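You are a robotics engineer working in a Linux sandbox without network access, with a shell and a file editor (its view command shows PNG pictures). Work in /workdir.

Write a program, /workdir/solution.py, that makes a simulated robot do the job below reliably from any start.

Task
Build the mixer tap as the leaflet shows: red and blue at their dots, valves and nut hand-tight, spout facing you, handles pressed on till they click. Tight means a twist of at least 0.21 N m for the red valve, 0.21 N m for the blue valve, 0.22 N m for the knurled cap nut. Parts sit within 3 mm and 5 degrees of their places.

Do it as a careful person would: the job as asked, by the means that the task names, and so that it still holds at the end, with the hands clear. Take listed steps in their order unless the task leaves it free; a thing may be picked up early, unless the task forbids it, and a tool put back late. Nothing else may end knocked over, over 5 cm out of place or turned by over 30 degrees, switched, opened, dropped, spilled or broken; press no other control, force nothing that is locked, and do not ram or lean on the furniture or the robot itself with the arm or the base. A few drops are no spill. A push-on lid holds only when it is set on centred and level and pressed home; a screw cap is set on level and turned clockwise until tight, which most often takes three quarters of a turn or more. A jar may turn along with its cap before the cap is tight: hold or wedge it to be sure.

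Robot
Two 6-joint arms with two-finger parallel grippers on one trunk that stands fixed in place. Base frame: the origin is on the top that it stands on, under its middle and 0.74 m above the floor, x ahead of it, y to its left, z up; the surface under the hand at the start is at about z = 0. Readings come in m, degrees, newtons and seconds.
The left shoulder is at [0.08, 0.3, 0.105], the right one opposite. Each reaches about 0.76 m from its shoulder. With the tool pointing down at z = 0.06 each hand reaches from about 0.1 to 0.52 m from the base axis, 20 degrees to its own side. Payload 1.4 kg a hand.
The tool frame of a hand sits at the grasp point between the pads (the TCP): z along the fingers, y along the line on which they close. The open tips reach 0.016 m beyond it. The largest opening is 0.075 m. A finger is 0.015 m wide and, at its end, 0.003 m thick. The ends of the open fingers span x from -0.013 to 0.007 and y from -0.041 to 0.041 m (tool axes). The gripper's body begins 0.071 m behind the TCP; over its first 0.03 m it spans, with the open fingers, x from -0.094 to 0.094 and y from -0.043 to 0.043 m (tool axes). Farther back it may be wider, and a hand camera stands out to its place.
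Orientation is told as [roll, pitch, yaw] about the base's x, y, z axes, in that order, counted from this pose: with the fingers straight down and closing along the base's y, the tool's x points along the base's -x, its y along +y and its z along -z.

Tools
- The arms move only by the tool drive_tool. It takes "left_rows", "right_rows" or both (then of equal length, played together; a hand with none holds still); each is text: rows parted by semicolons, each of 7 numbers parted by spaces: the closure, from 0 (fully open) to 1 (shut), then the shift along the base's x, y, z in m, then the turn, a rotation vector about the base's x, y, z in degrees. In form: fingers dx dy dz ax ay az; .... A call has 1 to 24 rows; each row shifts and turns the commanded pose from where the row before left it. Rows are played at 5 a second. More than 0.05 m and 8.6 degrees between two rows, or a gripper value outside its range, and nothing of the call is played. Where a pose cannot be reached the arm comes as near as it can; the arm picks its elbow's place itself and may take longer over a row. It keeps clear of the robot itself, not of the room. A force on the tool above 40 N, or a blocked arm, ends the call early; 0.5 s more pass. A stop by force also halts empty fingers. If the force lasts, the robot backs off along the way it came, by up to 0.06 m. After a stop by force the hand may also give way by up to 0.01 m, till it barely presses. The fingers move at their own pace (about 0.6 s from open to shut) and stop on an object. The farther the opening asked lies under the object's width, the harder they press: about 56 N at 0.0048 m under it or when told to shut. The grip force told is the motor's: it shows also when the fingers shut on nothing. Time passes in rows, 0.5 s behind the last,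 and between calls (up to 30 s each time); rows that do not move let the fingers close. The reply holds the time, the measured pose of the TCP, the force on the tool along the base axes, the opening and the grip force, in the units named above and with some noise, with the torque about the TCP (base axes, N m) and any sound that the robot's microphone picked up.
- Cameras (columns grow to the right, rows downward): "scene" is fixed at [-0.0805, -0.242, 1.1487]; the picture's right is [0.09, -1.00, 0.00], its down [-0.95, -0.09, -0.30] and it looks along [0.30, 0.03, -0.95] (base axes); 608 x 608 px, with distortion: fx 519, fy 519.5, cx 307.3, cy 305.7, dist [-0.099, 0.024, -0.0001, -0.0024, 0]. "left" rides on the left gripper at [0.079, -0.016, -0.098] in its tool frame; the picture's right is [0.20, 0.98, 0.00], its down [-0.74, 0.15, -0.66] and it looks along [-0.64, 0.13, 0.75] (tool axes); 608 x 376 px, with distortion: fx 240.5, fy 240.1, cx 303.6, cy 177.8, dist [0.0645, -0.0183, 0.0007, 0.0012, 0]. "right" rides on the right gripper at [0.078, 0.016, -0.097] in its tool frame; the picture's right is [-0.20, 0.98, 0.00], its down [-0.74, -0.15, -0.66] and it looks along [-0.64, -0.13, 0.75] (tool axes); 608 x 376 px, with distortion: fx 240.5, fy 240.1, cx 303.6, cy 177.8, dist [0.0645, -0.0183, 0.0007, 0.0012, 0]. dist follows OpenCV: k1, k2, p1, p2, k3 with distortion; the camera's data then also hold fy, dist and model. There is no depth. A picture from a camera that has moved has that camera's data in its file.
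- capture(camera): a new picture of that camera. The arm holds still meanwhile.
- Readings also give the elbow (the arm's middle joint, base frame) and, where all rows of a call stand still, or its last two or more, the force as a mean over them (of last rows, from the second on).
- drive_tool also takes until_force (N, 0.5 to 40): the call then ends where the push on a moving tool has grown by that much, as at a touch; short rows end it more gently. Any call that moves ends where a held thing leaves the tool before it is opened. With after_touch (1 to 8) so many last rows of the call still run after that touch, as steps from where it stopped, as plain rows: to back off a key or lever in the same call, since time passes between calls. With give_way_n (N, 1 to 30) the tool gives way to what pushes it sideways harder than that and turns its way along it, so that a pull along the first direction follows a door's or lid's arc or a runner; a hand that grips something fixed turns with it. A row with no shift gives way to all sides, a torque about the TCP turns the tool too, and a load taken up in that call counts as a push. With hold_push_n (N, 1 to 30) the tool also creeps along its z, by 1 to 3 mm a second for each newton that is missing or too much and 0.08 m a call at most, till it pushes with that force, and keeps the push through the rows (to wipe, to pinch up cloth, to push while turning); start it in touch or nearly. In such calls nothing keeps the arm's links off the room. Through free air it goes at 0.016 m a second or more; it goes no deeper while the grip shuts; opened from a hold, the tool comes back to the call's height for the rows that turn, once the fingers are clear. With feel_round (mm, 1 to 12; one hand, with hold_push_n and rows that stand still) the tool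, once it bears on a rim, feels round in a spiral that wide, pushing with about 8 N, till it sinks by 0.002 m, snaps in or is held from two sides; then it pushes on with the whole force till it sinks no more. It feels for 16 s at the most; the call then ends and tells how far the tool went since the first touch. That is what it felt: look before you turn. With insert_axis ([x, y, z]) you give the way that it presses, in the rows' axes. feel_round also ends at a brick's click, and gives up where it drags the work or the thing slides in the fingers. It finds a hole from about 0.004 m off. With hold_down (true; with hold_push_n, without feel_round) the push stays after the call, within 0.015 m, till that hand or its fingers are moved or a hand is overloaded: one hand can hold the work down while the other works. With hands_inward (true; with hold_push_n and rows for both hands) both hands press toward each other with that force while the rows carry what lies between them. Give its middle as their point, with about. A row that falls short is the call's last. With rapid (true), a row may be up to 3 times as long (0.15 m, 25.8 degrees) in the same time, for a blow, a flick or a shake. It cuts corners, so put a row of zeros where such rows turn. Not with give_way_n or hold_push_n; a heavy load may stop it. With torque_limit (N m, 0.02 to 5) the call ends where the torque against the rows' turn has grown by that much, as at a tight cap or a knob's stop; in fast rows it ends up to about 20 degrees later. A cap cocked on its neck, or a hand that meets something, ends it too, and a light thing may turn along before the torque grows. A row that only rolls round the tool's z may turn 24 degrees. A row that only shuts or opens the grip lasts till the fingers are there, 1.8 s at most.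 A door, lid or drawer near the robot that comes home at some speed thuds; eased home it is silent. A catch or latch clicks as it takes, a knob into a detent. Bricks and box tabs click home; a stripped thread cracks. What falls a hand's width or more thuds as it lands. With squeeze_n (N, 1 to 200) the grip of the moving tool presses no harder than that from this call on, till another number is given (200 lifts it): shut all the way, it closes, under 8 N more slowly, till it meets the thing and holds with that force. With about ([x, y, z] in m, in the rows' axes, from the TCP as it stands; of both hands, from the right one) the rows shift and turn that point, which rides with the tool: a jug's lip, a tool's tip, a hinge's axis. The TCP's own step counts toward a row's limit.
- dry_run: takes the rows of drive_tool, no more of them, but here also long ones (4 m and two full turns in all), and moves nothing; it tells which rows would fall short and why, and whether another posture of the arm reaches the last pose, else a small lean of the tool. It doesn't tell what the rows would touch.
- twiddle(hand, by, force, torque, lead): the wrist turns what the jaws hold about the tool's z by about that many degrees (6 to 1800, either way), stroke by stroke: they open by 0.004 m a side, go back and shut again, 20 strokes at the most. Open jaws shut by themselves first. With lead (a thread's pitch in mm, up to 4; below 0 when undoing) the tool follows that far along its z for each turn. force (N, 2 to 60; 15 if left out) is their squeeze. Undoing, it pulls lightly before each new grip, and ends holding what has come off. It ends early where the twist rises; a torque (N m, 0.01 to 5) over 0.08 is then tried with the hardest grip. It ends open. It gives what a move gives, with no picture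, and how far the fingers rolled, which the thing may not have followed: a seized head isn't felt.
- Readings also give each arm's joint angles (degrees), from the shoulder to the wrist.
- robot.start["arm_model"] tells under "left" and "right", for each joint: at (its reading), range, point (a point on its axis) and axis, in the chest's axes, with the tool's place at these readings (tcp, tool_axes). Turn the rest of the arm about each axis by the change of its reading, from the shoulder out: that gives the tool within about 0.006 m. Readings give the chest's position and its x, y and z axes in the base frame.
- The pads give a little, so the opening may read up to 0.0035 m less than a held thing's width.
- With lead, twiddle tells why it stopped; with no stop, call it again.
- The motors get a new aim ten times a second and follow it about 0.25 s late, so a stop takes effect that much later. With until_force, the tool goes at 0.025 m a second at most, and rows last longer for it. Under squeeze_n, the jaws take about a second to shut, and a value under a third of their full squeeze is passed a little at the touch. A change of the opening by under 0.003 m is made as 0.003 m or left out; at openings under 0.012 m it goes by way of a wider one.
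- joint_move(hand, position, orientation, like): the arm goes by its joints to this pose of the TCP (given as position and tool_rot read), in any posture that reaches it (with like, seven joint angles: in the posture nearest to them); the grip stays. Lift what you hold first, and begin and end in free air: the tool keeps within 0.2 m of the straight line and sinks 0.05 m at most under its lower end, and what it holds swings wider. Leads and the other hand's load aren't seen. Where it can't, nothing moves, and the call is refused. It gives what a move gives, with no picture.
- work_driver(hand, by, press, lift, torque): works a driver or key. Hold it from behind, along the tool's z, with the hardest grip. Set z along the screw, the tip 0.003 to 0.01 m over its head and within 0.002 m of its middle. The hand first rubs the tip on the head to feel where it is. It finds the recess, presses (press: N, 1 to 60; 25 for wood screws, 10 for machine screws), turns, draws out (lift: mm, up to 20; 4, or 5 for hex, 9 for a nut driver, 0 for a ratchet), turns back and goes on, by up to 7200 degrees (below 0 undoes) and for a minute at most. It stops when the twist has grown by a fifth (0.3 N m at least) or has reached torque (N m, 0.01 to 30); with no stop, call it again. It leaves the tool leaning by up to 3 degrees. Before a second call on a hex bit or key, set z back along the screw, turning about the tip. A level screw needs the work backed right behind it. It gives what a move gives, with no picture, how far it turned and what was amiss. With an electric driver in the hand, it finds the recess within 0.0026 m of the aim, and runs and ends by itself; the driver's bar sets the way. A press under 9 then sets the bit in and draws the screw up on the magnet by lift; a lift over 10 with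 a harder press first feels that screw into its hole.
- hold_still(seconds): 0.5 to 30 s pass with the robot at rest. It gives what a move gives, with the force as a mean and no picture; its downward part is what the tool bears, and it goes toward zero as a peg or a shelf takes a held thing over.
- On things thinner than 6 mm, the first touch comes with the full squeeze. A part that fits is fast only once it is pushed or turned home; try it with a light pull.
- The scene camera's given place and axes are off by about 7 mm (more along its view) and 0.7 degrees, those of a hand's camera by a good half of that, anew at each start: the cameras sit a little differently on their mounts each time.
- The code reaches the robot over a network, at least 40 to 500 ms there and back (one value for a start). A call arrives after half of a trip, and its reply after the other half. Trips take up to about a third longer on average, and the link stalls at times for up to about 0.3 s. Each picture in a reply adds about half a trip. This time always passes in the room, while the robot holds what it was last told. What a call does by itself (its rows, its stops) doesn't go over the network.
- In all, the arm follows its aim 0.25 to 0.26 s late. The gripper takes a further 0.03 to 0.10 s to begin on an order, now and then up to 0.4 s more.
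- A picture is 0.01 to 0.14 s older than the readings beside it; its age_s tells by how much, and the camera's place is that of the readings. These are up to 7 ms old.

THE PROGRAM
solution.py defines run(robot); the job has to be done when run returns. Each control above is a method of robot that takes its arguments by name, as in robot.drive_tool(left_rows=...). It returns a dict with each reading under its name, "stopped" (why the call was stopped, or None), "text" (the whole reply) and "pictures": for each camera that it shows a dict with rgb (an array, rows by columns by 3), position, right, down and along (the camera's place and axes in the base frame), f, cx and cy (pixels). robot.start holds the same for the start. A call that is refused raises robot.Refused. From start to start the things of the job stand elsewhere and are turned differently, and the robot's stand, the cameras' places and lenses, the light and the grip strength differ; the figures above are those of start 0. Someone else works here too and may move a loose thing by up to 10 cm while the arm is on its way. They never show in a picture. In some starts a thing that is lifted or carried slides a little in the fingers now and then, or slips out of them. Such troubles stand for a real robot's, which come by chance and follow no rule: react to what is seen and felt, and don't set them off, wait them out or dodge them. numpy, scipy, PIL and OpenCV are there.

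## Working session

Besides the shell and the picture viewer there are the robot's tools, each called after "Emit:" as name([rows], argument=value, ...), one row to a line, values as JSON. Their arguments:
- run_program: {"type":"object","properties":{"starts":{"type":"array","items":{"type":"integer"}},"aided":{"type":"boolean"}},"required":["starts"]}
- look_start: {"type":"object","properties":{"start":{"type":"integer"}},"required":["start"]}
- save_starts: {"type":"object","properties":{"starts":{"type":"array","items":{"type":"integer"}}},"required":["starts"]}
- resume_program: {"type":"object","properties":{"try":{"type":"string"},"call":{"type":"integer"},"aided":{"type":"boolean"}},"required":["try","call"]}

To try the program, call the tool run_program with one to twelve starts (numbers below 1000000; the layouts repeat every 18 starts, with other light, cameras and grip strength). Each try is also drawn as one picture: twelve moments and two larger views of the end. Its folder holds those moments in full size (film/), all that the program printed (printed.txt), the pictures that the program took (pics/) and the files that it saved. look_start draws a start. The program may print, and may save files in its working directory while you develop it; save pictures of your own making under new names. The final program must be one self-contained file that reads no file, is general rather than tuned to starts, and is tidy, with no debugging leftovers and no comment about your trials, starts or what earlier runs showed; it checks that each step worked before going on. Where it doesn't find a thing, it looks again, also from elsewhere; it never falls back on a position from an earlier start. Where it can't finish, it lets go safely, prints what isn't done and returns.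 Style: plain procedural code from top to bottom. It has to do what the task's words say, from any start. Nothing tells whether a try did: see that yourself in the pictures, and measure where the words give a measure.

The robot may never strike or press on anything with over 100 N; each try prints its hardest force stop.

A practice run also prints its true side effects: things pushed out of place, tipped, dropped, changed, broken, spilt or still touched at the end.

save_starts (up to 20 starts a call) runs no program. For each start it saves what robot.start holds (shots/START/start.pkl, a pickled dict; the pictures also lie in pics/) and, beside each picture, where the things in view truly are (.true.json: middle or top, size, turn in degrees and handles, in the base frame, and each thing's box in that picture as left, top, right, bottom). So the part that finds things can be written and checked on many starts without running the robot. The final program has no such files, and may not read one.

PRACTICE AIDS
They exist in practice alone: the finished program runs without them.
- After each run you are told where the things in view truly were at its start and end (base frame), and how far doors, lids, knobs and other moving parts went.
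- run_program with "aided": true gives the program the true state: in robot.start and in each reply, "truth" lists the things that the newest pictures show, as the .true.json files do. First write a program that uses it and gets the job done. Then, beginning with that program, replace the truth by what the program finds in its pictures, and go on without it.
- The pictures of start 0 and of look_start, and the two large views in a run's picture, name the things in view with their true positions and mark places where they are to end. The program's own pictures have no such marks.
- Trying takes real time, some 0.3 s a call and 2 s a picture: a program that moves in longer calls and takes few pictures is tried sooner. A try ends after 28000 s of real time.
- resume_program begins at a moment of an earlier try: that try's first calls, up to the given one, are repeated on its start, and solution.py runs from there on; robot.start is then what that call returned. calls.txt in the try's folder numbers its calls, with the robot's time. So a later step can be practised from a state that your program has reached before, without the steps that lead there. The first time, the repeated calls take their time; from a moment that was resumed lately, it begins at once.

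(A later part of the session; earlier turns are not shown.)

```bash
cd /workdir && cat src/e_calib.py src/f_find.py
```

```text
# ---------------------------------------------------------------- finding the tap, and the arm's errors

def colour_mask(view, colour):
    r, g, b = np.moveaxis(cv2.GaussianBlur(view.rgb, (0, 0), 0.8).astype(np.float32), 2, 0)
    if colour == "red":
        return (r > 2.0 * g + 8) & (r > 1.9 * b + 8) & (g < 1.6 * b + 15) & (view.free > 0)
    return (b > 1.7 * r + 10) & (b > 1.3 * g + 5) & (view.free > 0)


def blobs(mask, least=12):
    """The middle and the area in pixels of each patch of a mask."""
    _, _, stats, middles = cv2.connectedComponentsWithStats(mask.astype(np.uint8))
    keep = np.flatnonzero(stats[1:, 4] >= least) + 1
    return middles[keep], stats[keep, 4]


def patch_radius(view, uv, area, point):
    """The radius of a level disc at the point that would fill this many pixels."""
    corners = project(view, point + np.eye(3)) - project(view, point)
    return np.sqrt(area / np.pi / max(abs(np.linalg.det(corners[:2, :2])), 1e-6))


def tap_poses(view, red_ray, blue_ray):
    """Poses of the tap, a little tilted in all ways, that put its dots on these rays."""
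    tilts = motion(np.c_[grid(np.arange(-8, 8.1, 1), np.arange(-8, 8.1, 1)), np.zeros((289, 4))])
    red, blue = (ray / -(tilts[:, :3, 2] @ ray)[:, None] for ray in (red_ray, blue_ray))
    scale = length(DOTS[0] - DOTS[1]) / length(red - blue)[:, None]
    poses = tilts @ spin(2, azimuth(np.einsum("nji,nj->ni", tilts[:, :3, :3], red - blue)) - 90)
    poses[:, :3, 3] = origin(view.eye) + red * scale - carry(poses, DOTS[0])
    return poses


def find_tap(view):
    """Fits the tap where a red and a blue dot show at the right distance from each other."""
    dots = {}
    for colour in ("red", "blue"):
        dots[colour] = []
        for uv, area in zip(*blobs(colour_mask(view, colour))):
            point = on_level(view, uv, PLATE_TOP)[0]
            if 4 < patch_radius(view, uv, area, point) < 10:
                dots[colour].append((point, rays(view, uv)[0]))
    best = None
    for (red, red_ray), (blue, blue_ray) in itertools.product(dots["red"], dots["blue"]):
        if 55 < length(red - blue) < 105:
            pose, _ = best_pose(view, TAP, tap_poses(view, red_ray, blue_ray))
            found = fit([view], TAP, pose, [3, 3, 3, 5, 5, 5])
            note("tap", found.match, found.count, numbers(found.pose))  #D
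            if found.match > 0.5 and found.count > 120 and (best is None or found.match > best.match):
                best = found
    return best


def camera_slopes(q, errors):
    """The camera's poses, and how the world seems to move in them as each error grows."""
    eye = true_tool(q, errors) @ true_mount(errors)
    others = [true_tool(q, e) @ true_mount(e) for e in errors + 1e-3 * np.diag(ERROR_SPREAD)]
    return eye, np.stack([numbers(other @ inverse(eye)) for other in others], axis=-1) / 1e-3


def add_sighting(view, found):
    """Keeps where the camera stood by the tap's outline, and how surely."""
    to_pivot = shift(origin(found.pose) - found.x[3:])
    lever = np.stack([numbers(inverse(to_pivot) @ motion(x) @ to_pivot) for x in 1e-3 * np.eye(6)], 1) / 1e-3
    covariance = np.linalg.inv(lever.T @ found.information @ lever + 1e-3 * np.eye(6))
    covariance += np.diag([0.05, 0.05, 0.05, 0.25, 0.25, 0.25]) ** 2
    S.sightings.append((view.q, inverse(found.pose) @ view.eye, np.linalg.inv(np.linalg.cholesky(covariance))))


def solve_errors():
    """The arm's errors that best explain all sightings of the tap; returns their covariance."""
    q, eyes, weights = (np.array(column) for column in zip(*S.sightings))
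    for _ in range(5):
        eye, slopes = camera_slopes(q, S.errors)
        misses = (weights @ numbers(eyes @ inverse(eye))[..., None])[..., 0]
        trust = 1 / np.sqrt(1 + (length(misses) / max(4, 2 * np.median(length(misses)))) ** 2)
        rows = np.r_[(weights @ slopes * trust[:, None, None]).reshape(-1, 24), S.error_weights]
        wanted = np.r_[(misses * trust[:, None]).ravel(), S.error_weights @ ((S.error_prior - S.errors) / ERROR_SPREAD)]
        S.errors = S.errors + ERROR_SPREAD * np.linalg.lstsq(rows, wanted, rcond=None)[0]
    note("misses", length(misses), "\n errors", S.errors)  #D
    return np.linalg.inv(rows.T @ rows)


def measure_mount(views):
    """Finds how the camera sits on its mount from the outline of the open fingers."""
    still = Record(**vars(views[0]))
    still.image = np.median([view.image for view in views], axis=0).astype(np.float32)
    still.free, still.edges, still.eye = np.ones_like(still.free), None, np.eye(4)
    form = shape([line(*finger_points(still.opening, side, points), step=1.5)
                  for side in (1, -1) for points in (FINGER_BACK[:5], FINGER_PAD[:5])])
    still.edges = cv2.GaussianBlur(edge_map(still), (0, 0), 1.5)
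    offsets = grid(np.arange(-8, 8.1, 0.8), np.arange(-8, 8.1, 0.8), np.arange(-15, 15.1, 1.5))
    nominal = inverse(CAMERA_MOUNT)
    pose, _ = best_pose(still, form, shift(offsets) @ nominal)
    found = fit([still], form, pose, ERROR_SPREAD[18:], pivot=np.eye(4), prior=nominal)
    note("mount", found.match, found.count, -found.x)  #D
    if found.match < 0.5:
        return False
    S.error_prior[18:] = numbers(inverse(motion(found.x)))
    scaled = found.information / 4 * np.outer(ERROR_SPREAD[18:], ERROR_SPREAD[18:])
    S.error_weights[18:, 18:] = np.linalg.cholesky(scaled + np.eye(6)).T
    return True


def lookouts():
    """Joint angles, high over the table, from which the hand may take a picture."""
    azimuths, out, height, lean, bank, roll = grid(
        np.arange(-90, 91, 15), (100, 160, 220, 280, 340, 400, 460), (150, 190, 230), (-8, 3, 14, 25, 36),
        (-14, 0, 14), (-100, -50, 0, 50, 100)).T
    poses = spin(2, azimuths) @ shift(np.c_[out, 0 * out, height]) @ spin(1, -lean) @ spin(0, bank) @ spin(2, roll) @ DOWN
    poses = shift(origin(arm_foot(S.errors))) @ poses
    q = joints_for(poses)
    keep = (joint_margin(q) > 6) & (abs(q[:, 0]) < 75) & ((bank == 0) | (np.arange(len(q)) % 7 == 0))
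    return q[keep][arm_room(q[keep], hand_balls(75)[::-2], obstacles()).min(1) > 25]


def in_sight(q, points):
    """Which points the camera would see past the fingers from each of these joint angles, and from how far."""
    eyes = true_tool(q) @ true_mount(S.errors)
    local = carry(inverse(eyes), points)
    free = cv2.erode(S.open_view.free, np.ones((21, 21), np.uint8), borderValue=0)
    return sample(free, pixels(S.open_view, local), cv2.INTER_NEAREST) > 0, length(local), eyes


def raise_hands():
    """Lifts both hands clear of everything; the left one then stays out of the way."""
    rows = {}
    for side, swing in (("left", 15), ("right", 0)):
        start = np.delete(S.reading[side + "_joint angles"], 2)
        begin = forward(start)
        poses = [shift(origin(begin) + [out, 0, up]) @ attitude(start[0], lean)
                 for out, up, lean in ((0, 14, 1), (2, 30, 6), (4, 50, 13), (0, 72, 20), (-15, 95, 25), (-40, 110, 27))]
        path = [start, *backward(np.array(poses))]
        path += [path[-1] + [swing * share, 0, 0, 0, 0, 0] for share in (0.33, 0.67, 1, 1)]
        rows[side + "_rows"] = ";".join(row_texts(path, 0))
    take_reading(S.robot.drive_tool(**rows))
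    if S.reading["stopped"]:
        raise Failed("the hands could not be raised")


def first_sight_of_tap():
    for out, height, lean, swing in [(*place, swing) for place in ((190, 205, 17), (270, 205, 18))
                                     for swing in (15, -8, 38)]:
        goal = backward(spin(2, swing) @ shift([out, 0, height]) @ attitude(0, lean))
        path = joint_line(S.q, goal)
        play(np.r_[path, path[-1:], path[-1:]])
        view = look()
        found = find_tap(view)
        if found:
            add_sighting(view, found)
            S.foot_guess = S.foot_guess - origin(found.pose) * [1, 1, 0]
            return view
    raise Failed("the tap was not found")


def calibrate():
    """Finds the tap and looks at it from many postures to learn where the hand truly is."""
    S.foot_guess, S.errors, S.sightings = origin(ARM_FOOT), np.zeros(24), []
    S.error_prior, S.error_weights = np.zeros(24), np.eye(24)
    S.open_view = first_sight_of_tap()
    views = [S.open_view]
    covariance = solve_errors()
    q = lookouts()
    marks = np.r_[DOTS, [[x, y, PLATE_TOP] for x in (-27, 27) for y in (-100, -40, 40, 100)],
                  [[0, 76, BOSS_TOP], [0, -76, BOSS_TOP], [0, 0, STUD_TOP]]]
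    seen, distance, eyes = in_sight(q, marks)
    clear_dots = np.array([not hidden(DOTS, origin(eye), TAP.solids, -7).any() for eye in eyes])
    steep = (eyes[:, 2, 3] - PLATE_TOP) / distance[:, :2].max(1) > 0.55
    q = q[seen[:, :2].all(1) & (seen.mean(1) > 0.75) & (distance[:, :2].max(1) < 310) & clear_dots & steep]
    slopes = camera_slopes(q, S.errors)[1] / np.array([0.1, 0.1, 0.1, 0.4, 0.4, 0.4])[:, None]
    note("calibration views", len(q))  #D
    while len(S.sightings) < 12 and len(views) < 24 and len(q):
        gain = np.linalg.slogdet(np.eye(6) + slopes @ covariance @ np.swapaxes(slopes, 1, 2))[1]
        strain = abs(q - S.q).max(1)
        best = np.argmax(gain - strain * (0.4 if len(S.sightings) < 2 else 0.012) - 99 * (strain < 15))
        goal, q, slopes = q[best], np.delete(q, best, 0), np.delete(slopes, best, 0)
        if not try_travel(goal):
            continue
        views.append(look())
        found = find_tap(views[-1])
        if found:
            add_sighting(views[-1], found)
            covariance = solve_errors()
        if len(views) == 5 and measure_mount(views):
            covariance = solve_errors()
    if len(S.sightings) < 7 or not measure_mount(views):
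        raise Failed("the hand's camera could not be calibrated")
    solve_errors()
    for view in views:
        pose_view(view)
    return views


# ---------------------------------------------------------------- finding the loose things

MAP_X, MAP_Y = np.arange(-360, 301, 2.0), np.arange(-350, 401, 2.0)
NEAR = shift(grid(*[np.arange(-4.5, 4.6, 1.5)] * 2, [0]))


def tones(rgb):
    """Redness, blueness and brightness on a log scale, counted from the table's."""
    r, g, b = np.moveaxis(np.log(rgb + np.float32(6)), -1, 0)
    return np.stack([r - g, b - g, g], axis=-1) - S.table_tone


def has_colour(rgb, colour):
    red, blue, light = np.moveaxis(tones(rgb), -1, 0)
    plain = blue - red > 0.27
    return {"plain": plain, "grey": (blue - red > 0.36) & (light < 0.3) & (light > -0.7) & (blue > 0.2),
            "white": plain & (light > 0.1), "black": light < -0.55,
            "red": (red > 0.3) & (blue > -0.05), "blue": (blue > 0.55) & (red < -0.3),
            "brass": (blue < -0.2) | (light > 0.4)}[colour]


def uncovered(view, solids):
    """The free part of a picture without what these cylinders cover."""
    free = view.free.copy()
    circle = rim(1, 0)[:, :2]
    for solid in solids:
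        across = circle @ np.linalg.svd((solid[3:6] - solid[:3])[None])[2][1:] * (solid[6] + 2)
        local = carry(inverse(view.eye), np.r_[solid[:3] + across, solid[3:6] + across])
        if local[:, 2].max() > 20:
            cv2.fillConvexPoly(free, cv2.convexHull(pixels(view, local).clip(-3000, 3000).astype(np.int32)), 0)
    return free


def table_map(views):
    """The table from above: at each place the middle one of the colours that the pictures show there."""
    places = grid(MAP_X, MAP_Y, [8])
    layers = np.full((len(views), len(places), 3), np.inf, np.float32)
    for layer, view in zip(layers, views):
        uv = project(view, places)
        seen = (sample(uncovered(view, TAP_SOLIDS), uv, cv2.INTER_NEAREST) > 0) & (length(places - origin(view.eye)) < 430)
        layer[seen] = sample(view.rgb, uv[seen])
    count = np.isfinite(layers[..., 0]).sum(0)
    layers.sort(axis=0)
    middle = np.nan_to_num(layers[np.maximum(count - 1, 0) // 2, np.arange(len(places))], posinf=0)
    return middle.reshape(len(MAP_X), len(MAP_Y), 3), (count > 0).reshape(len(MAP_X), len(MAP_Y))


def find_slab(evidence, half, yaws, border=(8, 8, 8)):
    """The pose of the rectangle that is most marked on the map inside and least along its border."""
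    reach = int(max(half) / 2) + 12
    offsets = grid(*[np.arange(-reach, reach + 1) * 2.0] * 2, [0])
    best, best_score = None, 0.0
    for yaw in yaws:
        x, y, _ = carry(spin(2, -yaw), offsets).T
        inside = (abs(x) < half[0]) & (abs(y) < half[1])
        around = (x > -half[0] - border[0]) & (x < half[0] + border[1]) & (abs(y) < half[1] + border[2]) & ~inside
        kernel = (inside / inside.sum() - around / around.sum()).reshape(2 * reach + 1, -1)
        scores = cv2.filter2D(evidence.astype(np.float32), -1, kernel, borderType=cv2.BORDER_CONSTANT)
        i, j = np.unravel_index(scores.argmax(), scores.shape)
        if scores[i, j] > best_score:
            best, best_score = shift([MAP_X[i], MAP_Y[j], 0]) @ spin(2, yaw), scores[i, j]
    note("slab", half, best_score, numbers(best))  #D
    return best if best_score > 0.4 else None


def circle_seeds(view, free, radii, height):
    """Where level circles of these radii and this height may lie, by the votes of the picture's edges."""
    field = edge_map(view)
    strength = length(field) * free
    rows, columns = np.nonzero(strength > 0.25)
    angle = np.arctan2(field[rows, columns, 1], field[rows, columns, 0]) / 2
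    uv = np.c_[columns, rows]
    if len(uv) == 0:
        return np.zeros((0, 3))
    points = on_level(view, uv, height)
    along = on_level(view, uv + np.c_[-np.sin(angle), np.cos(angle)], height) - points
    weights = strength[rows, columns] * np.minimum(length(along), 3) * (length(points - origin(view.eye)) < 400)
    normal = np.cross(unit(along), UP)
    votes = sum(np.histogram2d(*(points + way * r * normal)[:, :2].T, (MAP_X, MAP_Y), weights=weights)[0]
                for r in radii for way in (1, -1))
    votes = cv2.GaussianBlur(votes, (0, 0), 0.7)
    peaks = np.argwhere((votes == cv2.dilate(votes, np.ones((7, 7)))) & (votes > 0.12 * sum(radii)))
    peaks = peaks[np.argsort(-votes[tuple(peaks.T)])[:60]]
    return np.c_[MAP_X[peaks[:, 0]] + 1, MAP_Y[peaks[:, 1]] + 1, np.full(len(peaks), height)]


def colour_seeds(view, free, colour, height, smallest, largest):
    mask = has_colour(cv2.GaussianBlur(view.rgb, (0, 0), 0.8), colour) & (free > 0)
    points = [(on_level(view, uv, height)[0], uv, area) for uv, area in zip(*blobs(mask))]
    return [point for point, uv, area in points if smallest < patch_radius(view, uv, area, point) < largest]


def paint_share(view, sort, pose):
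    """How much of a thing's marked points shows the colours that it should."""
    shares = []
    for colour, points in sort.paint:
        uv = project(view, carry(pose, points))
        uv = uv[is_free(view, uv)]
        shares.append(has_colour(sample(view.rgb, uv), colour).mean() if len(uv) else 0.7)
    return np.mean(shares)


def grounded(sort, pose):
    """A standing part of chrome, whose outline tells little of its distance, set on what it stands on."""
    level = min(sort.supports, key=lambda support: abs(support - pose[2, 3]))
    if sort.falls and tilt(pose) < 12 and pose[2, 3] < level + 8:
        return shift([pose[0, 3], pose[1, 3], level]) @ spin(2, yaw_of(pose))
    return pose


def likeliest(view, sort, poses, hiding):
    return max((best_pose(view, sort.form, NEAR @ pose, hiding) for pose in poses), key=lambda best: best[1])[0]


def judge(view, sort, poses, hiding):
    """Fits a thing at the best of some poses and scores how well the picture bears it out."""
    pose = likeliest(view, sort, poses, hiding)
    lean, up = (0.2, 0.15) if sort.falls and tilt(pose) < 12 else (3, 2)
    found = fit([view], sort.form, pose, [lean, lean, 8, 4, 4, up], shift(carry(pose, sort.middle)), hiding,
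                reaches=(3, 2, 1.5, 1.5))
    return scored(view, sort, found, hiding)


def scored(view, sort, found, hiding):
    points, ways = seen_outline(view, sort.form, found.pose, hiding)
    found.share = len(points) / max(len(outline(sort.form, origin(inverse(found.pose) @ view.eye))[0]), 1)
    found.edges = edge_scores(view, points, ways) if len(points) > 7 else 0.0
    paint = 0.6 if sort.falls and tilt(found.pose) > 40 else paint_share(view, sort, found.pose)
    found.score = found.edges * min(0.25 + paint, 1)
    return found


def lying(point, level, yaws):
    """Poses of a part on its side with this level of its axis at the point."""
    return shift(point) @ spin(2, yaws) @ spin(1, 90) @ shift([0, 0, -level])


def supports(point):
    """The heights at which a thing could rest at this place."""
    if not (MAP_X[0] < point[0] < MAP_X[-1] and MAP_Y[0] < point[1] < 337) or distances(point, S.leaflet).min() < 0:
        return []
    levels = [0]
    for item in S.things:
        if item.kind.name in SLABS:
            outside = (abs(carry(inverse(item.pose), point)[:2]) - SLABS[item.kind.name]).max()
            if outside < 6:
                levels = levels[:int(outside > -12)] + [item.kind.height]
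    return levels


def guesses(view, free, sort):
    """Groups of poses, one group for each place in the picture where such a thing may be."""
    groups = []
    for support in sort.supports:
        if sort.name.endswith("valve"):
            found = [lying(point, 25, np.arange(0, 360, 12))
                     for point in colour_seeds(view, free, sort.colour, support + 15.3, 9, 30)]
            found += [[shift(point - 25 * UP)] for point in colour_seeds(view, free, sort.colour, support + 25, 9, 30)]
        elif sort.name.endswith("handle"):
            found = [shift(point - 28 * UP) @ spin(2, np.arange(0, 90, 8))
                     for point in colour_seeds(view, free, sort.colour, support + 28, 4, 12)]
        else:
            found = [shift(point - sort.top * UP) @ spin(2, np.arange(0, 360, 7 if sort.symmetry else 360))
                     for point in circle_seeds(view, free, sort.radii, support + sort.top)]
        groups += [poses for poses in found if support in supports(carry(poses[0], sort.middle))][:4]
    pegs = [carry(tray.pose, [x, y, PEG_SEAT]) for tray in known("tray") for x, y, _ in PEGS]
    return groups + [[shift(peg)] for peg in pegs if sort.height < 6 and is_free(view, project(view, peg))]


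def agreement(views, sort, pose, hiding):
    """Fits a thing in all pictures that should show it; returns its mean pose and its mean score."""
    middle = carry(pose, sort.middle)
    views = sorted((v for v in views if is_free(v, project(v, middle))), key=lambda v: length(origin(v.eye) - middle))
    finds = [(v, judge(v, sort, [pose], hiding)) for v in views[:8]]
    finds = [(found, found.share**2 * (150 / max(length(origin(v.eye) - middle), 150)) ** 2)
             for v, found in finds if found.share > 0.4]
    if not finds:
        return pose, 0.0
    scores, weights = np.array([found.score for found, _ in finds]), np.array([weight for _, weight in finds])
    pivot = shift(middle)
    moves = numbers(inverse(pivot) @ np.array([found.pose for found, _ in finds]) @ inverse(pose) @ pivot)
    move = np.average(moves, axis=0, weights=weights * np.maximum(scores, 0.01) ** 4)
    return pivot @ motion(move) @ inverse(pivot) @ pose, scores @ weights / (weights.sum() + 0.05)


def standing_finds(views, sort, hiding):
    return [judge(view, sort, poses, hiding)
            for view in views for poses in guesses(view, uncovered(view, hiding), sort)]


def busy_places(views, hiding):
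    """The places on the table where the pictures show the most edges that no known thing explains."""
    places = grid(MAP_X[::2], MAP_Y[::2], [20])
    total, count = np.zeros(len(places)), np.ones(len(places))
    for view in views:
        free, uv = uncovered(view, hiding), project(view, places)
        seen = (sample(free, uv, cv2.INTER_NEAREST) > 0) & (length(places - origin(view.eye)) < 380)
        total += sample(cv2.GaussianBlur(length(edge_map(view)) * free, (0, 0), 4), uv) * seen
        count += seen
    busy = cv2.GaussianBlur((total / count).reshape(len(MAP_X[::2]), -1), (0, 0), 2)
    peaks = np.flatnonzero((busy == cv2.dilate(busy, np.ones((11, 11)))) & (busy > 0.03))
    return [place for place in places[peaks[np.argsort(-busy.ravel()[peaks])]] if supports(place)][:6]


def toppled_finds(views, sort, hiding):
    """Fits a part on its side or on its head round each place that shows something unknown."""
    finds = []
    for place in busy_places(views, hiding):
        showing = [v for v in views if is_free(v, project(v, place + 15 * NEAR[:, :3, 3] / 4.5)).all()
                   and not hidden(place[None], origin(v.eye), TAP_SOLIDS, -10)[0]]
        for view in sorted(showing, key=lambda v: length((origin(v.eye) - place) * [1, 1, 0.5]))[:2]:
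            blurred = Record(**{**vars(view), "edges": cv2.GaussianBlur(edge_map(view), (0, 0), 1.5)})
            for slope, roll in sort.falls:
                fallen = lifted(laid(sort, slope, roll), max(supports(place)))
                reaches = abs(carry(fallen, balls_of(sort)[:, :3])[:, :2]).max(0) + 6
                offsets = shift(grid(*[np.arange(-reach, reach, 3) for reach in reaches], [0]))
                tries = [best_pose(blurred, sort.form, shift(place * [1, 1, 0]) @ spin(2, yaw) @ offsets @ fallen, hiding)
                         for yaw in np.arange(0, 360 if slope < 150 else 90, 7.5)]
                finds += [judge(view, sort, [pose], hiding) for pose, _ in sorted(tries, key=lambda t: -t[1])[:3]]
    return finds


def candidates(views, sort, finder):
    """The poses at which the pictures may show a thing of this kind, with their scores, the likeliest first."""
    hiding = screens()
    finds = [found for found in finder(views, sort, hiding) if found.score > 0.15 and found.share > 0.45]
    poses = []
    for found in sorted(finds, key=lambda f: -f.score * min(f.share, 0.8)):
        if all(length(carry(found.pose, sort.form.solids[-1, 3:6]) - carry(p, sort.form.solids[-1, 3:6])) > 9 for p in poses):
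            poses.append(found.pose)
    return sorted((agreement(views, sort, pose, hiding) for pose in poses[:7]), key=lambda c: -c[1])


def find_furnishings(views):
    """Finds the leaflet, the tray, the spout's rest and the near edge of the other kit on a map of the table."""
    picture, seen = table_map(views)
    S.table_tone = S.table_tone + np.median(tones(picture[seen]), axis=0)
    leaflet = find_slab(has_colour(picture, "white") & seen, (8, 215), np.arange(-20, 21), (10, 0, 12))
    if leaflet is not None:
        S.leaflet = leaflet_blocks(leaflet, 222)
    grey = has_colour(picture, "grey") & seen
    for sort in (TRAY, REST):
        yaw = sum(yaw_of(item.pose) for item in known(sort.name))
        pose = find_slab(grey, SLABS[sort.name], yaw + np.arange(-45, 46) * (2 if sort is REST else 1))
        if pose is not None:
            S.things = [item for item in S.things if item.kind is not sort] + [thing(sort, pose)]
            grey &= (distances(grid(MAP_X, MAP_Y, [0]), blocks_of(S.things[-1])[-1:]) > 8).reshape(grey.shape)
    other = cv2.morphologyEx((has_colour(picture, "plain") | ~seen).astype(np.uint8), cv2.MORPH_OPEN, np.ones((5, 5)))
    places = grid(MAP_X[::4], MAP_Y[::4], [0])[other[::4, ::4].ravel() > 0]
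    places = places[(abs(places[:, 1] - 342) < 22) & (abs(places[:, 0]) < 200)]
    slabs = [b for item in S.things if item.kind.name in SLABS for b in blocks_of(item)]
    S.clutter = [pillar(place, 5, 55) for place in places[distances(places, S.leaflet + slabs).min(1) > 14]]


def missing(sort):
    return sum(job.kind is sort for job in STEPS) - sum(item.kind is sort for item in S.things)


def add_things(views, sort, finder):
    """Notes the missing things of a kind that the pictures show."""
    for pose, score in candidates(views, sort, finder) if missing(sort) else []:
        middle = carry(pose, sort.middle)
        others = [carry(item.pose, item.kind.middle) for item in S.things if item.kind.name in KINDS]
        note("  candidate", sort.name, score, numbers(pose)) if finder is toppled_finds else 0  #D
        if score > sort.least and missing(sort) and all(length(middle - other) > 22 for other in others):
            S.things.append(thing(sort, grounded(sort, pose)))
            S.clutter = [b for b in S.clutter if distances(np.array([*b[:2], 0]), blocks_of(S.things[-1])).min() > 12]
            note("found", sort.name, score, numbers(pose))  #D


def take_stock(views):
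    """Brings the list of the things on the table up to date."""
    find_furnishings(views)
    for item in [item for item in S.things if item.kind.name in KINDS and not item.fitted]:
        if agreement(views, item.kind, item.pose, screens(item))[1] < item.kind.least:
            S.things.remove(item)
    for sort in KINDS.values():
        add_things(views, sort, standing_finds)
    for sort in KINDS.values():
        if sort.falls:
            add_things(views, sort, toppled_finds)
    for rest, spout in zip(known("rest"), known("spout")):
        if length(origin(rest.pose) - origin(spout.pose)) < 130 and rest.pose[:3, 0] @ spout.pose[:3, 0] < 0:
            rest.pose = rest.pose @ spin(2, 180)


def survey(centre, radius, most):
    """Pictures that show each place on the table within the radius twice."""
    cells = grid(np.arange(-340, 281, 35), np.arange(-335, 331, 35), [20])
    foot = origin(arm_foot(S.errors))
    cells = cells[(length((cells - centre)[:, :2]) < radius) & (length(cells - foot) > 100) & (length(cells - foot) < 660)
                  & (cells[:, 0] > foot[0] - 30) & (distances(cells, ROOM + S.leaflet).min(1) > 0)]
    q = lookouts()
    q = q[S.chance.random(len(q)) < 0.7]
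    seen, distance, eyes = in_sight(q, cells)
    seen &= (distance < 380) & ((eyes[:, 2, 3, None] - 20) / distance > 0.6)
    useful = seen.sum(1) > 0.2 * seen.sum(1).max()
    q, seen, eyes = q[useful], seen[useful], eyes[useful]
    seen &= ~np.array([hidden(cells, origin(eye), TAP_SOLIDS, -8) for eye in eyes])
    need, chosen, views = np.full(len(cells), 2), [], []
    while len(chosen) < most and (seen @ need**2).max() > 1:
        best = np.argmax(seen @ need**2)
        chosen.append(q[best])
        need = np.maximum(need - seen[best], 0)
        seen[abs(q - q[best]).max(1) < 25] = False
    while chosen:
        if try_travel(chosen.pop(np.argmin([abs(goal - S.q).max() for goal in chosen]))):
            views.append(look())
    return views
```

```bash
cd /workdir && cat src/g_plan.py src/h_handle.py
```

```text
# ---------------------------------------------------------------- choosing a grasp

END_ON = -39  # the lean at which the camera looks along the axis of a held part


def grasp(grip, lean):
    """The pose of the tool in the frame of the part that it holds."""
    level, _, reach = grip
    corner = 0.5 + 2.5 * np.clip(lean / 30, -1, 1) * (reach <= 4 and level < 3)
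    return shift([0, 0, level]) @ attitude(0, lean) @ shift([-corner, 0, reach - FINGER_TIP])


def pose_costs(poses, rise, opening, blocks):
    """How awkward it is to come down by so much to each of these poses of the tool; infinite where it can't be."""
    q = joints_for(poses)
    high = joints_for(shift(rise * UP) @ poses)
    margin = np.minimum(joint_margin(q), joint_margin(high))
    stretch = np.nan_to_num(np.minimum(q[:, 2], high[:, 2]))
    costs = np.full(len(poses), np.inf)
    good = np.flatnonzero((margin > 5) & (stretch > 30))
    if len(good):
        balls = hand_balls(opening)
        balls[:, 3] += np.clip((-balls[:, 2] - 10) / 16, 0, 4)
        room = arm_room(q[good], balls, blocks)
        costs[good] = (np.where(room.min(1) > -0.6, 0, np.inf) + (np.clip(1 - room / 7, 0, 2) ** 2).sum(1) * 4
                       + np.clip(1 - margin[good] / 20, 0, 1) * 2 + np.clip(1 - stretch[good] / 60, 0, 1) * 3
                       + (q[good, 5] / 130) ** 2 + ((q[good, 4] - 90) / 50) ** 2
                       + np.clip(abs(q[good, 0]) / 15 - 5, 0, None) ** 2)
    return costs


def place_costs(poses, rise, grip, blocks):
    return pose_costs(poses, rise, grip[1] + 8, blocks) + ((172 - tilt(poses)) / 25) ** 2


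def swivel_costs(sort, goals):
    """Puts a price on a spout or a handle that is turned otherwise than at the first of its goals."""
    turns = azimuth(goals[:, :3, 0]) - azimuth(goals[0, :3, 0])
    return abs(wrap(turns)) / 12 * (sort.symmetry == 1) + 5 * (abs(wrap(4 * turns)) > 8) * (sort.symmetry == 4)


def nearby(blocks, point, radius=520):
    return [b for b, gap in zip(blocks, distances(point, blocks)) if gap < (radius if b[7] > 150 else 190)]


def level_frame(pose):
    """The same pose, turned about its own axis until its y axis is level."""
    return pose @ spin(2, azimuth(pose[2, :2])) if 20 < tilt(pose) < 160 else pose


def own_blocks(sort, pose, grip):
    """What the fingers must keep clear of on the part that they take: its tube, or what is wider than the grip."""
    blocks = blocks_of(thing(sort, pose))
    return blocks[1:] if sort.symmetry == 1 else [b for b, solid in zip(blocks, sort.form.solids) if solid[6] > grip[1] / 2 + 4]


def repeat_costs(picks):
    """Puts a price on grasps like those that have been tried in vain."""
    changes = [numbers(inverse(pick) @ picks) for pick in S.tried]
    return 3.0 * sum((length(change[:, :3]) < 18) & (length(change[:, 3:]) < 20) for change in changes)


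def grasp_plans(item, pose, goals, rise, grips, coming=()):
    """Ways to take a part from a pose and bring it to one of the goal poses, the easiest first."""
    sort = item.kind
    headings = np.arange(0, 360, 90 if sort.symmetry == 4 else 10)
    frame = pose if sort.symmetry == 4 else level_frame(pose)
    blocks = obstacles(item) + list(coming)
    around, here = nearby(blocks, origin(pose)), nearby(blocks, origin(goals[0]))
    plans = []
    for (rank, grip), lean in itertools.product(enumerate(grips), np.arange(-175, 180, 5)):
        holds = inverse(pose) @ frame @ spin(2, headings) @ grasp(grip, lean)
        picks = pose @ holds
        steep, bank = 180 - tilt(picks), np.degrees(np.arcsin(abs(picks[:, 2, 1])))
        usable = (steep < 62) & (bank < 22) & (180 - tilt(goals @ holds[:, None]).max(1) < 75)
        if not usable.any():
            continue
        there = around + own_blocks(sort, pose, grip)
        holds, picks, gaps = holds[usable], picks[usable], (5.5, 3)
        cost = np.array([pose_costs(picks, 45, grip[1] + 2 * gap, there) + 6 / gap for gap in gaps])
        gap = np.take(gaps, cost.argmin(0))
        cost = cost.min(0) + (steep[usable] / 45) ** 2 + (bank[usable] / 12) ** 2 + 2.5 * rank + repeat_costs(picks)
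        cost += np.clip(1 - abs(lean - END_ON) / 25, 0, 1) * 3 * (sort.symmetry == 4)
        cost += np.clip(lean / 20 - 0.5, 0, None) ** 2 * (sort.height < 6)
        choices = np.argsort(cost)[:len(cost) if sort.symmetry == 1 else 1]
        for i in choices[np.isfinite(cost[choices])]:
            total = cost[i] + place_costs(goals @ holds[i], rise, grip, here) + swivel_costs(sort, goals)
            if np.isfinite(total.min()):
                plans.append(Record(cost=total.min(), item=item, grip=grip, gap=gap[i], pick=picks[i],
                                    goal=goals[total.argmin()], lean=lean))
    return sorted(plans, key=lambda plan: plan.cost)


def free_spots(item, coming=()):
    """Places on the table, well apart, where there is room to put a part down and to take it anew."""
    spots = grid(np.arange(-240, 161, 20), np.arange(-280, 281, 20), [0])
    room = distances(spots, obstacles(item)[1:] + list(coming)).min(1)
    reach = length(spots - origin(arm_foot(S.errors)))
    room[(reach < 190) | (abs(bearing(spots)) > 65)] = 0
    costs = np.clip(100 - room, 0, None) + 0.25 * abs(reach - 320) + 0.05 * length(spots - origin(item.pose))
    chosen = []
    for i in np.argsort(costs):
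        if room[i] > 48 and len(chosen) < 6 and all(length(spots[i] - other) > 65 for other in chosen):
            chosen.append(spots[i])
    return chosen


def fitting_plans(item, pose, job, coming=()):
    """Ways to take a part from a pose straight to its place on the tap."""
    grips = [grip for grip in item.kind.grips if grip[1] == item.kind.grips[0][1]]
    return grasp_plans(item, pose, goal_poses(job), hover_height(job), grips, coming)


def resting_poses(item, spot, blocks):
    """Poses in which a part may be left at a spot: standing if it stands now and can, or else on its side."""
    sort, yaws = item.kind, bearing(spot) + 180 + np.array([0, -35, 35, -75, 75, -110, 110, 180])
    if sort.symmetry != 1 and tilt(item.pose) < 40:
        return shift([spot])
    fall = sort.falls[int(sort.symmetry == 1 and item.pose[2, 1] < 0)] if sort.falls else (90, 0)
    poses = shift(spot) @ spin(2, yaws) @ laid(sort, *fall)
    return poses[clearances(poses, balls_of(sort), blocks).min(1) > 8]


def alike(sort, pose):
    """The poses in which a part would look the same."""
    return pose @ spin(2, np.arange(0, 360, 360 // sort.symmetry if sort.symmetry else 10))


def moving_plans(item, job, coming=()):
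    """Ways to put a part down elsewhere, best such that it can go from there to its place."""
    sort, rests, plans = item.kind, [], []
    for spot in free_spots(item, coming):
        for pose in resting_poses(item, spot, obstacles(item)[1:] + list(coming)):
            rests.append((min([plan.cost for plan in fitting_plans(item, pose, job, coming)] + [30]), pose))
    for later, pose in sorted(rests, key=lambda rest: rest[0]):
        if len(plans) > 4 or (plans and later > min(plan.cost for plan in plans)):
            break
        for plan in grasp_plans(item, item.pose, alike(sort, pose), 40, sort.grips)[:1]:
            plan.cost += later
            plans.append(plan)
    return sorted(plans, key=lambda plan: plan.cost)


# ---------------------------------------------------------------- taking and putting down

def settle(pose, point, across, up, tries):
    """Glides to a pose again and again until a point of the tool is this near its place; returns what is left."""
    for _ in range(tries):
        went = glide(pose)
        off = carry(tool(), point) - carry(pose, point)
        note("  settle", off, S.reading["right_force"])  #D
        check_hold()
        if length(off) > 3 and (not went or length(np.array(S.reading["right_force"])) > 18):
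            nudge(off)
            raise Failed("the hand met something")
        if length(off[:2]) < across and abs(off[2]) < up:
            break
    return off


def lower(depth, give, step=3.0):
    """Lowers the hand by this much, unless it lags by more than give."""
    def height():
        return carry(tool(), FINGER_TIP * UP)[2]

    top, asked = height(), 0.0
    while top - height() < depth - 0.6 and asked - (top - height()) < give:
        way = min(step, depth - (top - height()) + 0.8)
        nudge(-way * UP, 4.1)
        asked += way
        note("  lower", asked, top - height(), S.reading["right_force"])  #D
        check_hold()


def forget(item):
    S.lost_at = carry(item.pose, item.kind.middle)
    S.things = [other for other in S.things if other is not item]


def inspect(item, first):
    """Measures a loose thing from where the hand is; fails if it is not there."""
    view, sort, hiding = look(), item.kind, screens(item)
    pivot, starts = shift(carry(item.pose, sort.middle)), [item.pose]
    if first:
        starts = [shift(near) @ pivot @ spin(2, yaw) @ inverse(pivot) @ item.pose
                  for near in grid((-4, 4), (-4, 4), [0]) for yaw in ((0, -8, 8) if sort.symmetry else [0])]
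    lean, across = 0.3 if tilt(item.pose) < 2 else 3, 2.5 if first else 1.5
    found = fit([view], sort.form, likeliest(view, sort, starts, hiding), [lean, lean, 8, across, across, 1.2],
                pivot, hiding, item.pose, (3, 2, 1.5, 1.5))
    scored(view, sort, found, hiding)
    note("inspect", sort.name, found.score, found.edges, found.match, found.share, found.x)  #D
    keep(view, "inspect", [(sort.name, found.pose)])  #D
    if found.share < 0.3 or not (found.score > 0.2 or found.edges > (0.5 if first else 0.3)):
        forget(item)
        raise Failed("the %s is no longer where it was" % sort.name)
    item.pose = found.pose


def check_hold():
    """Fails if the held part has left the fingers, or if they now hold it at another place."""
    item = S.held
    if item and S.opening < 2.5:
        item.pose, S.held = tool() @ S.hold, None
        forget(item)
        raise Failed("the %s slipped out of the fingers" % item.kind.name)
    if item and abs(S.opening - S.grip_opening) > 3:
        raise Failed("the %s slid in the fingers" % item.kind.name)


def grip_frame(view):
    """A frame in the held part, between the pads, with y across them and z away from the camera."""
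    point = carry(S.hold, S.grip[0] * UP)
    ray = point - origin(true_mount(S.errors))
    return view.tool @ shift(point) @ spin(1, azimuth(ray[[2, 0]]))


def fit_hold(view, hiding, slide, swing, reach):
    """Fits the held part, supposing that it has slid down and swung by so much since the last look."""
    sort, spread = S.held.kind, np.array([1.5, 8, 1.5, 3, 0.4, 1.5])
    last, pivot = lifted(view.tool @ S.hold, -slide), grip_frame(view)
    start = pivot @ spin(1, swing) @ inverse(pivot) @ last
    if sort.symmetry:
        start, _ = best_pose(view, sort.form, start @ spin(2, np.arange(-16, 16.1, 0.5)), hiding)
    slips = pivot @ shift(grid(np.arange(-reach, reach + 0.1, 0.75), (-0.6, 0, 0.6), (-reach / 2, 0, reach / 2)))
    start, _ = best_pose(view, sort.form, slips @ inverse(pivot) @ start, hiding)
    found = scored(view, sort, fit([view], sort.form, start, spread, pivot, hiding, last, (2.5, 2, 1.5, 1.5)), hiding)
    found.worth = (found.edges - 0.15) * found.count - 3 * length(found.x / spread) - 0.6 * slide
    found.slide = slide  #D
    return found


def measure_hold(view, hiding=None):
    """Measures how the part sits between the fingers, with a wider search where it shows less well than before."""
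    check_hold()
    sort = S.held.kind
    found = fit_hold(view, hiding, 0, 0, 1.5)
    if found.edges < 0.88 * S.hold_edges:
        slides = (0,) if sort.height < 6 else (0, 6, 12, 18)
        found = max([found] + [fit_hold(view, hiding, slide, swing, 6) for slide in slides
                               for swing in np.arange(-24, 25, 8 if slide else 4)], key=lambda found: found.worth)
    note("hold", sort.name, found.edges, found.match, found.slide, found.x, S.opening)  #D
    keep(view, "hold", [(sort.name, found.pose)])  #D
    if found.match < 0.3:
        raise Failed("the %s sits badly in the fingers" % sort.name)
    S.hold, S.held.pose, S.hold_edges = inverse(view.tool) @ found.pose, found.pose, found.edges


def shut_on(item, grip):
    """Shuts the fingers on a part; the pads bring it to their middle and square it."""
    hold, wide = inverse(tool()) @ item.pose, S.opening
    point = carry(hold, grip[0] * UP)
    skew = np.cross(hold[:3, 2], unit(hold[:3, 2] * [1, 0, 1])) * (item.kind.height > 6)
    set_opening(0, squeeze_n=item.kind.squeeze)
    note("gripped", S.opening, S.reading["right_gripper_force"], point)  #D
    if not -4 < S.opening - grip[1] < 2.5:
        set_opening(wide)
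        raise Failed("the fingers did not shut on the %s as they should" % item.kind.name)
    S.hold = motion([*np.degrees(skew), point[0], 0, point[2]]) @ shift(-point) @ hold
    S.held, S.grip, S.grip_opening, S.hold_edges = item, grip, S.opening, np.inf


def take(plan):
    """Takes a part as planned, after two looks from close by, and lifts it."""
    item, (level, width, reach) = plan.item, plan.grip
    hold = inverse(plan.pick) @ item.pose
    point = carry(hold, level * UP)
    top = max(b[7] for b in blocks_of(item)[:1 if item.kind.symmetry == 1 else None])
    note("take", item.kind.name, "lean", plan.lean, "cost", plan.cost, plan.grip, plan.gap, joints_for(plan.pick))  #D
    S.tried.append(plan.pick)
    set_opening(width + 2 * plan.gap)
    travel(joints_for(lifted(plan.pick, min(top + 38 - plan.pick[2, 3], 70))))
    inspect(item, True)
    settle(lifted(item.pose @ inverse(hold), max(top + 19 - plan.pick[2, 3], 10) if top < 35 else 22), point, 2, 3, 2)
    inspect(item, False)
    settle(lifted(item.pose @ inverse(hold), 5), point, 9, 9, 1)
    if length(settle(item.pose @ inverse(hold), point, 1.2, 0.7, 4)) > 3:
        raise Failed("the fingers did not get round the %s" % item.kind.name)
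    if not reach:
        lower(2.5, 4, 2)
    shut_on(item, plan.grip)
    pin = distances(origin(item.pose) * [1, 1, 0], ROOM[3:7]).min() < 0
    withdraw(max(40, (STUD_TOP + 14 - item.pose[2, 3]) * pin))
    measure_hold(look())


def placing_pose(goals, rise):
    """The easiest pose of the tool that brings the part, as it is held, to one of the goals."""
    blocks = nearby(obstacles(), origin(goals[0]))
    for extra in (0, 2, 5, 10, 20):
        places = lifted(goals @ inverse(S.hold), extra)
        costs = place_costs(places, rise - extra, S.grip, blocks) + swivel_costs(S.held.kind, goals)
        if np.isfinite(costs.min()):
            return lifted(places[costs.argmin()], -extra)
    raise Failed("the %s can't be brought to its place as it is held" % S.held.kind.name)


def let_go(rise):
    S.held.pose = tool() @ S.hold
    S.held = None
    set_opening(min(S.opening + 9, 75))
    withdraw(rise)


def put_down(goals):
    """Sets the held part down gently on the table."""
    travel(joints_for(lifted(placing_pose(goals, 40), 40)))
    measure_hold(look())
    settle(lifted(placing_pose(goals, 40), 6), np.zeros(3), 3, 3, 2)
    lower(12, 5)
    let_go(45)


def put_away():
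    """Sets the held part down at a free spot by feel, since it may hang lower than was last seen."""
    item, balls = S.held, balls_of(S.held.kind)
    pose = tool() @ S.hold
    underside = np.r_[carry(pose, balls[:, :3]).mean(0)[:2], (carry(pose, balls[:, :3])[:, 2] - balls[:, 3]).min()]
    for spot in free_spots(item):
        hovers = shift(spot + 35 * UP) @ spin(2, np.arange(0, 360, 15)) @ shift(-underside) @ tool()
        blocks = nearby(obstacles(), spot)
        costs = place_costs(lifted(hovers, -15), 15, S.grip, blocks)
        costs[clearances(lifted(hovers, -35) @ S.hold, balls, blocks[1:]).min(1) < 8] = np.inf
        if np.isfinite(costs.min()) and try_travel(joints_for(hovers[costs.argmin()])):
            lower(45, 8, 4)
            let_go(45)
            forget(item)
            return
    raise Failed("there is no place to put the %s down" % item.kind.name)


def free_hand():
    """Gets the hand empty and clear of things."""
    if S.held:
        S.grip_opening = S.opening
        check_hold()
    elif S.closure == 1 and S.opening > 2.5:
        set_opening(S.opening + 10)
    for _ in range(3):
        if arm_room(S.q[None], moving_balls(), obstacles()).min() < (30 if S.held else 15):
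            withdraw(35)
    if S.held:
        put_away()
```

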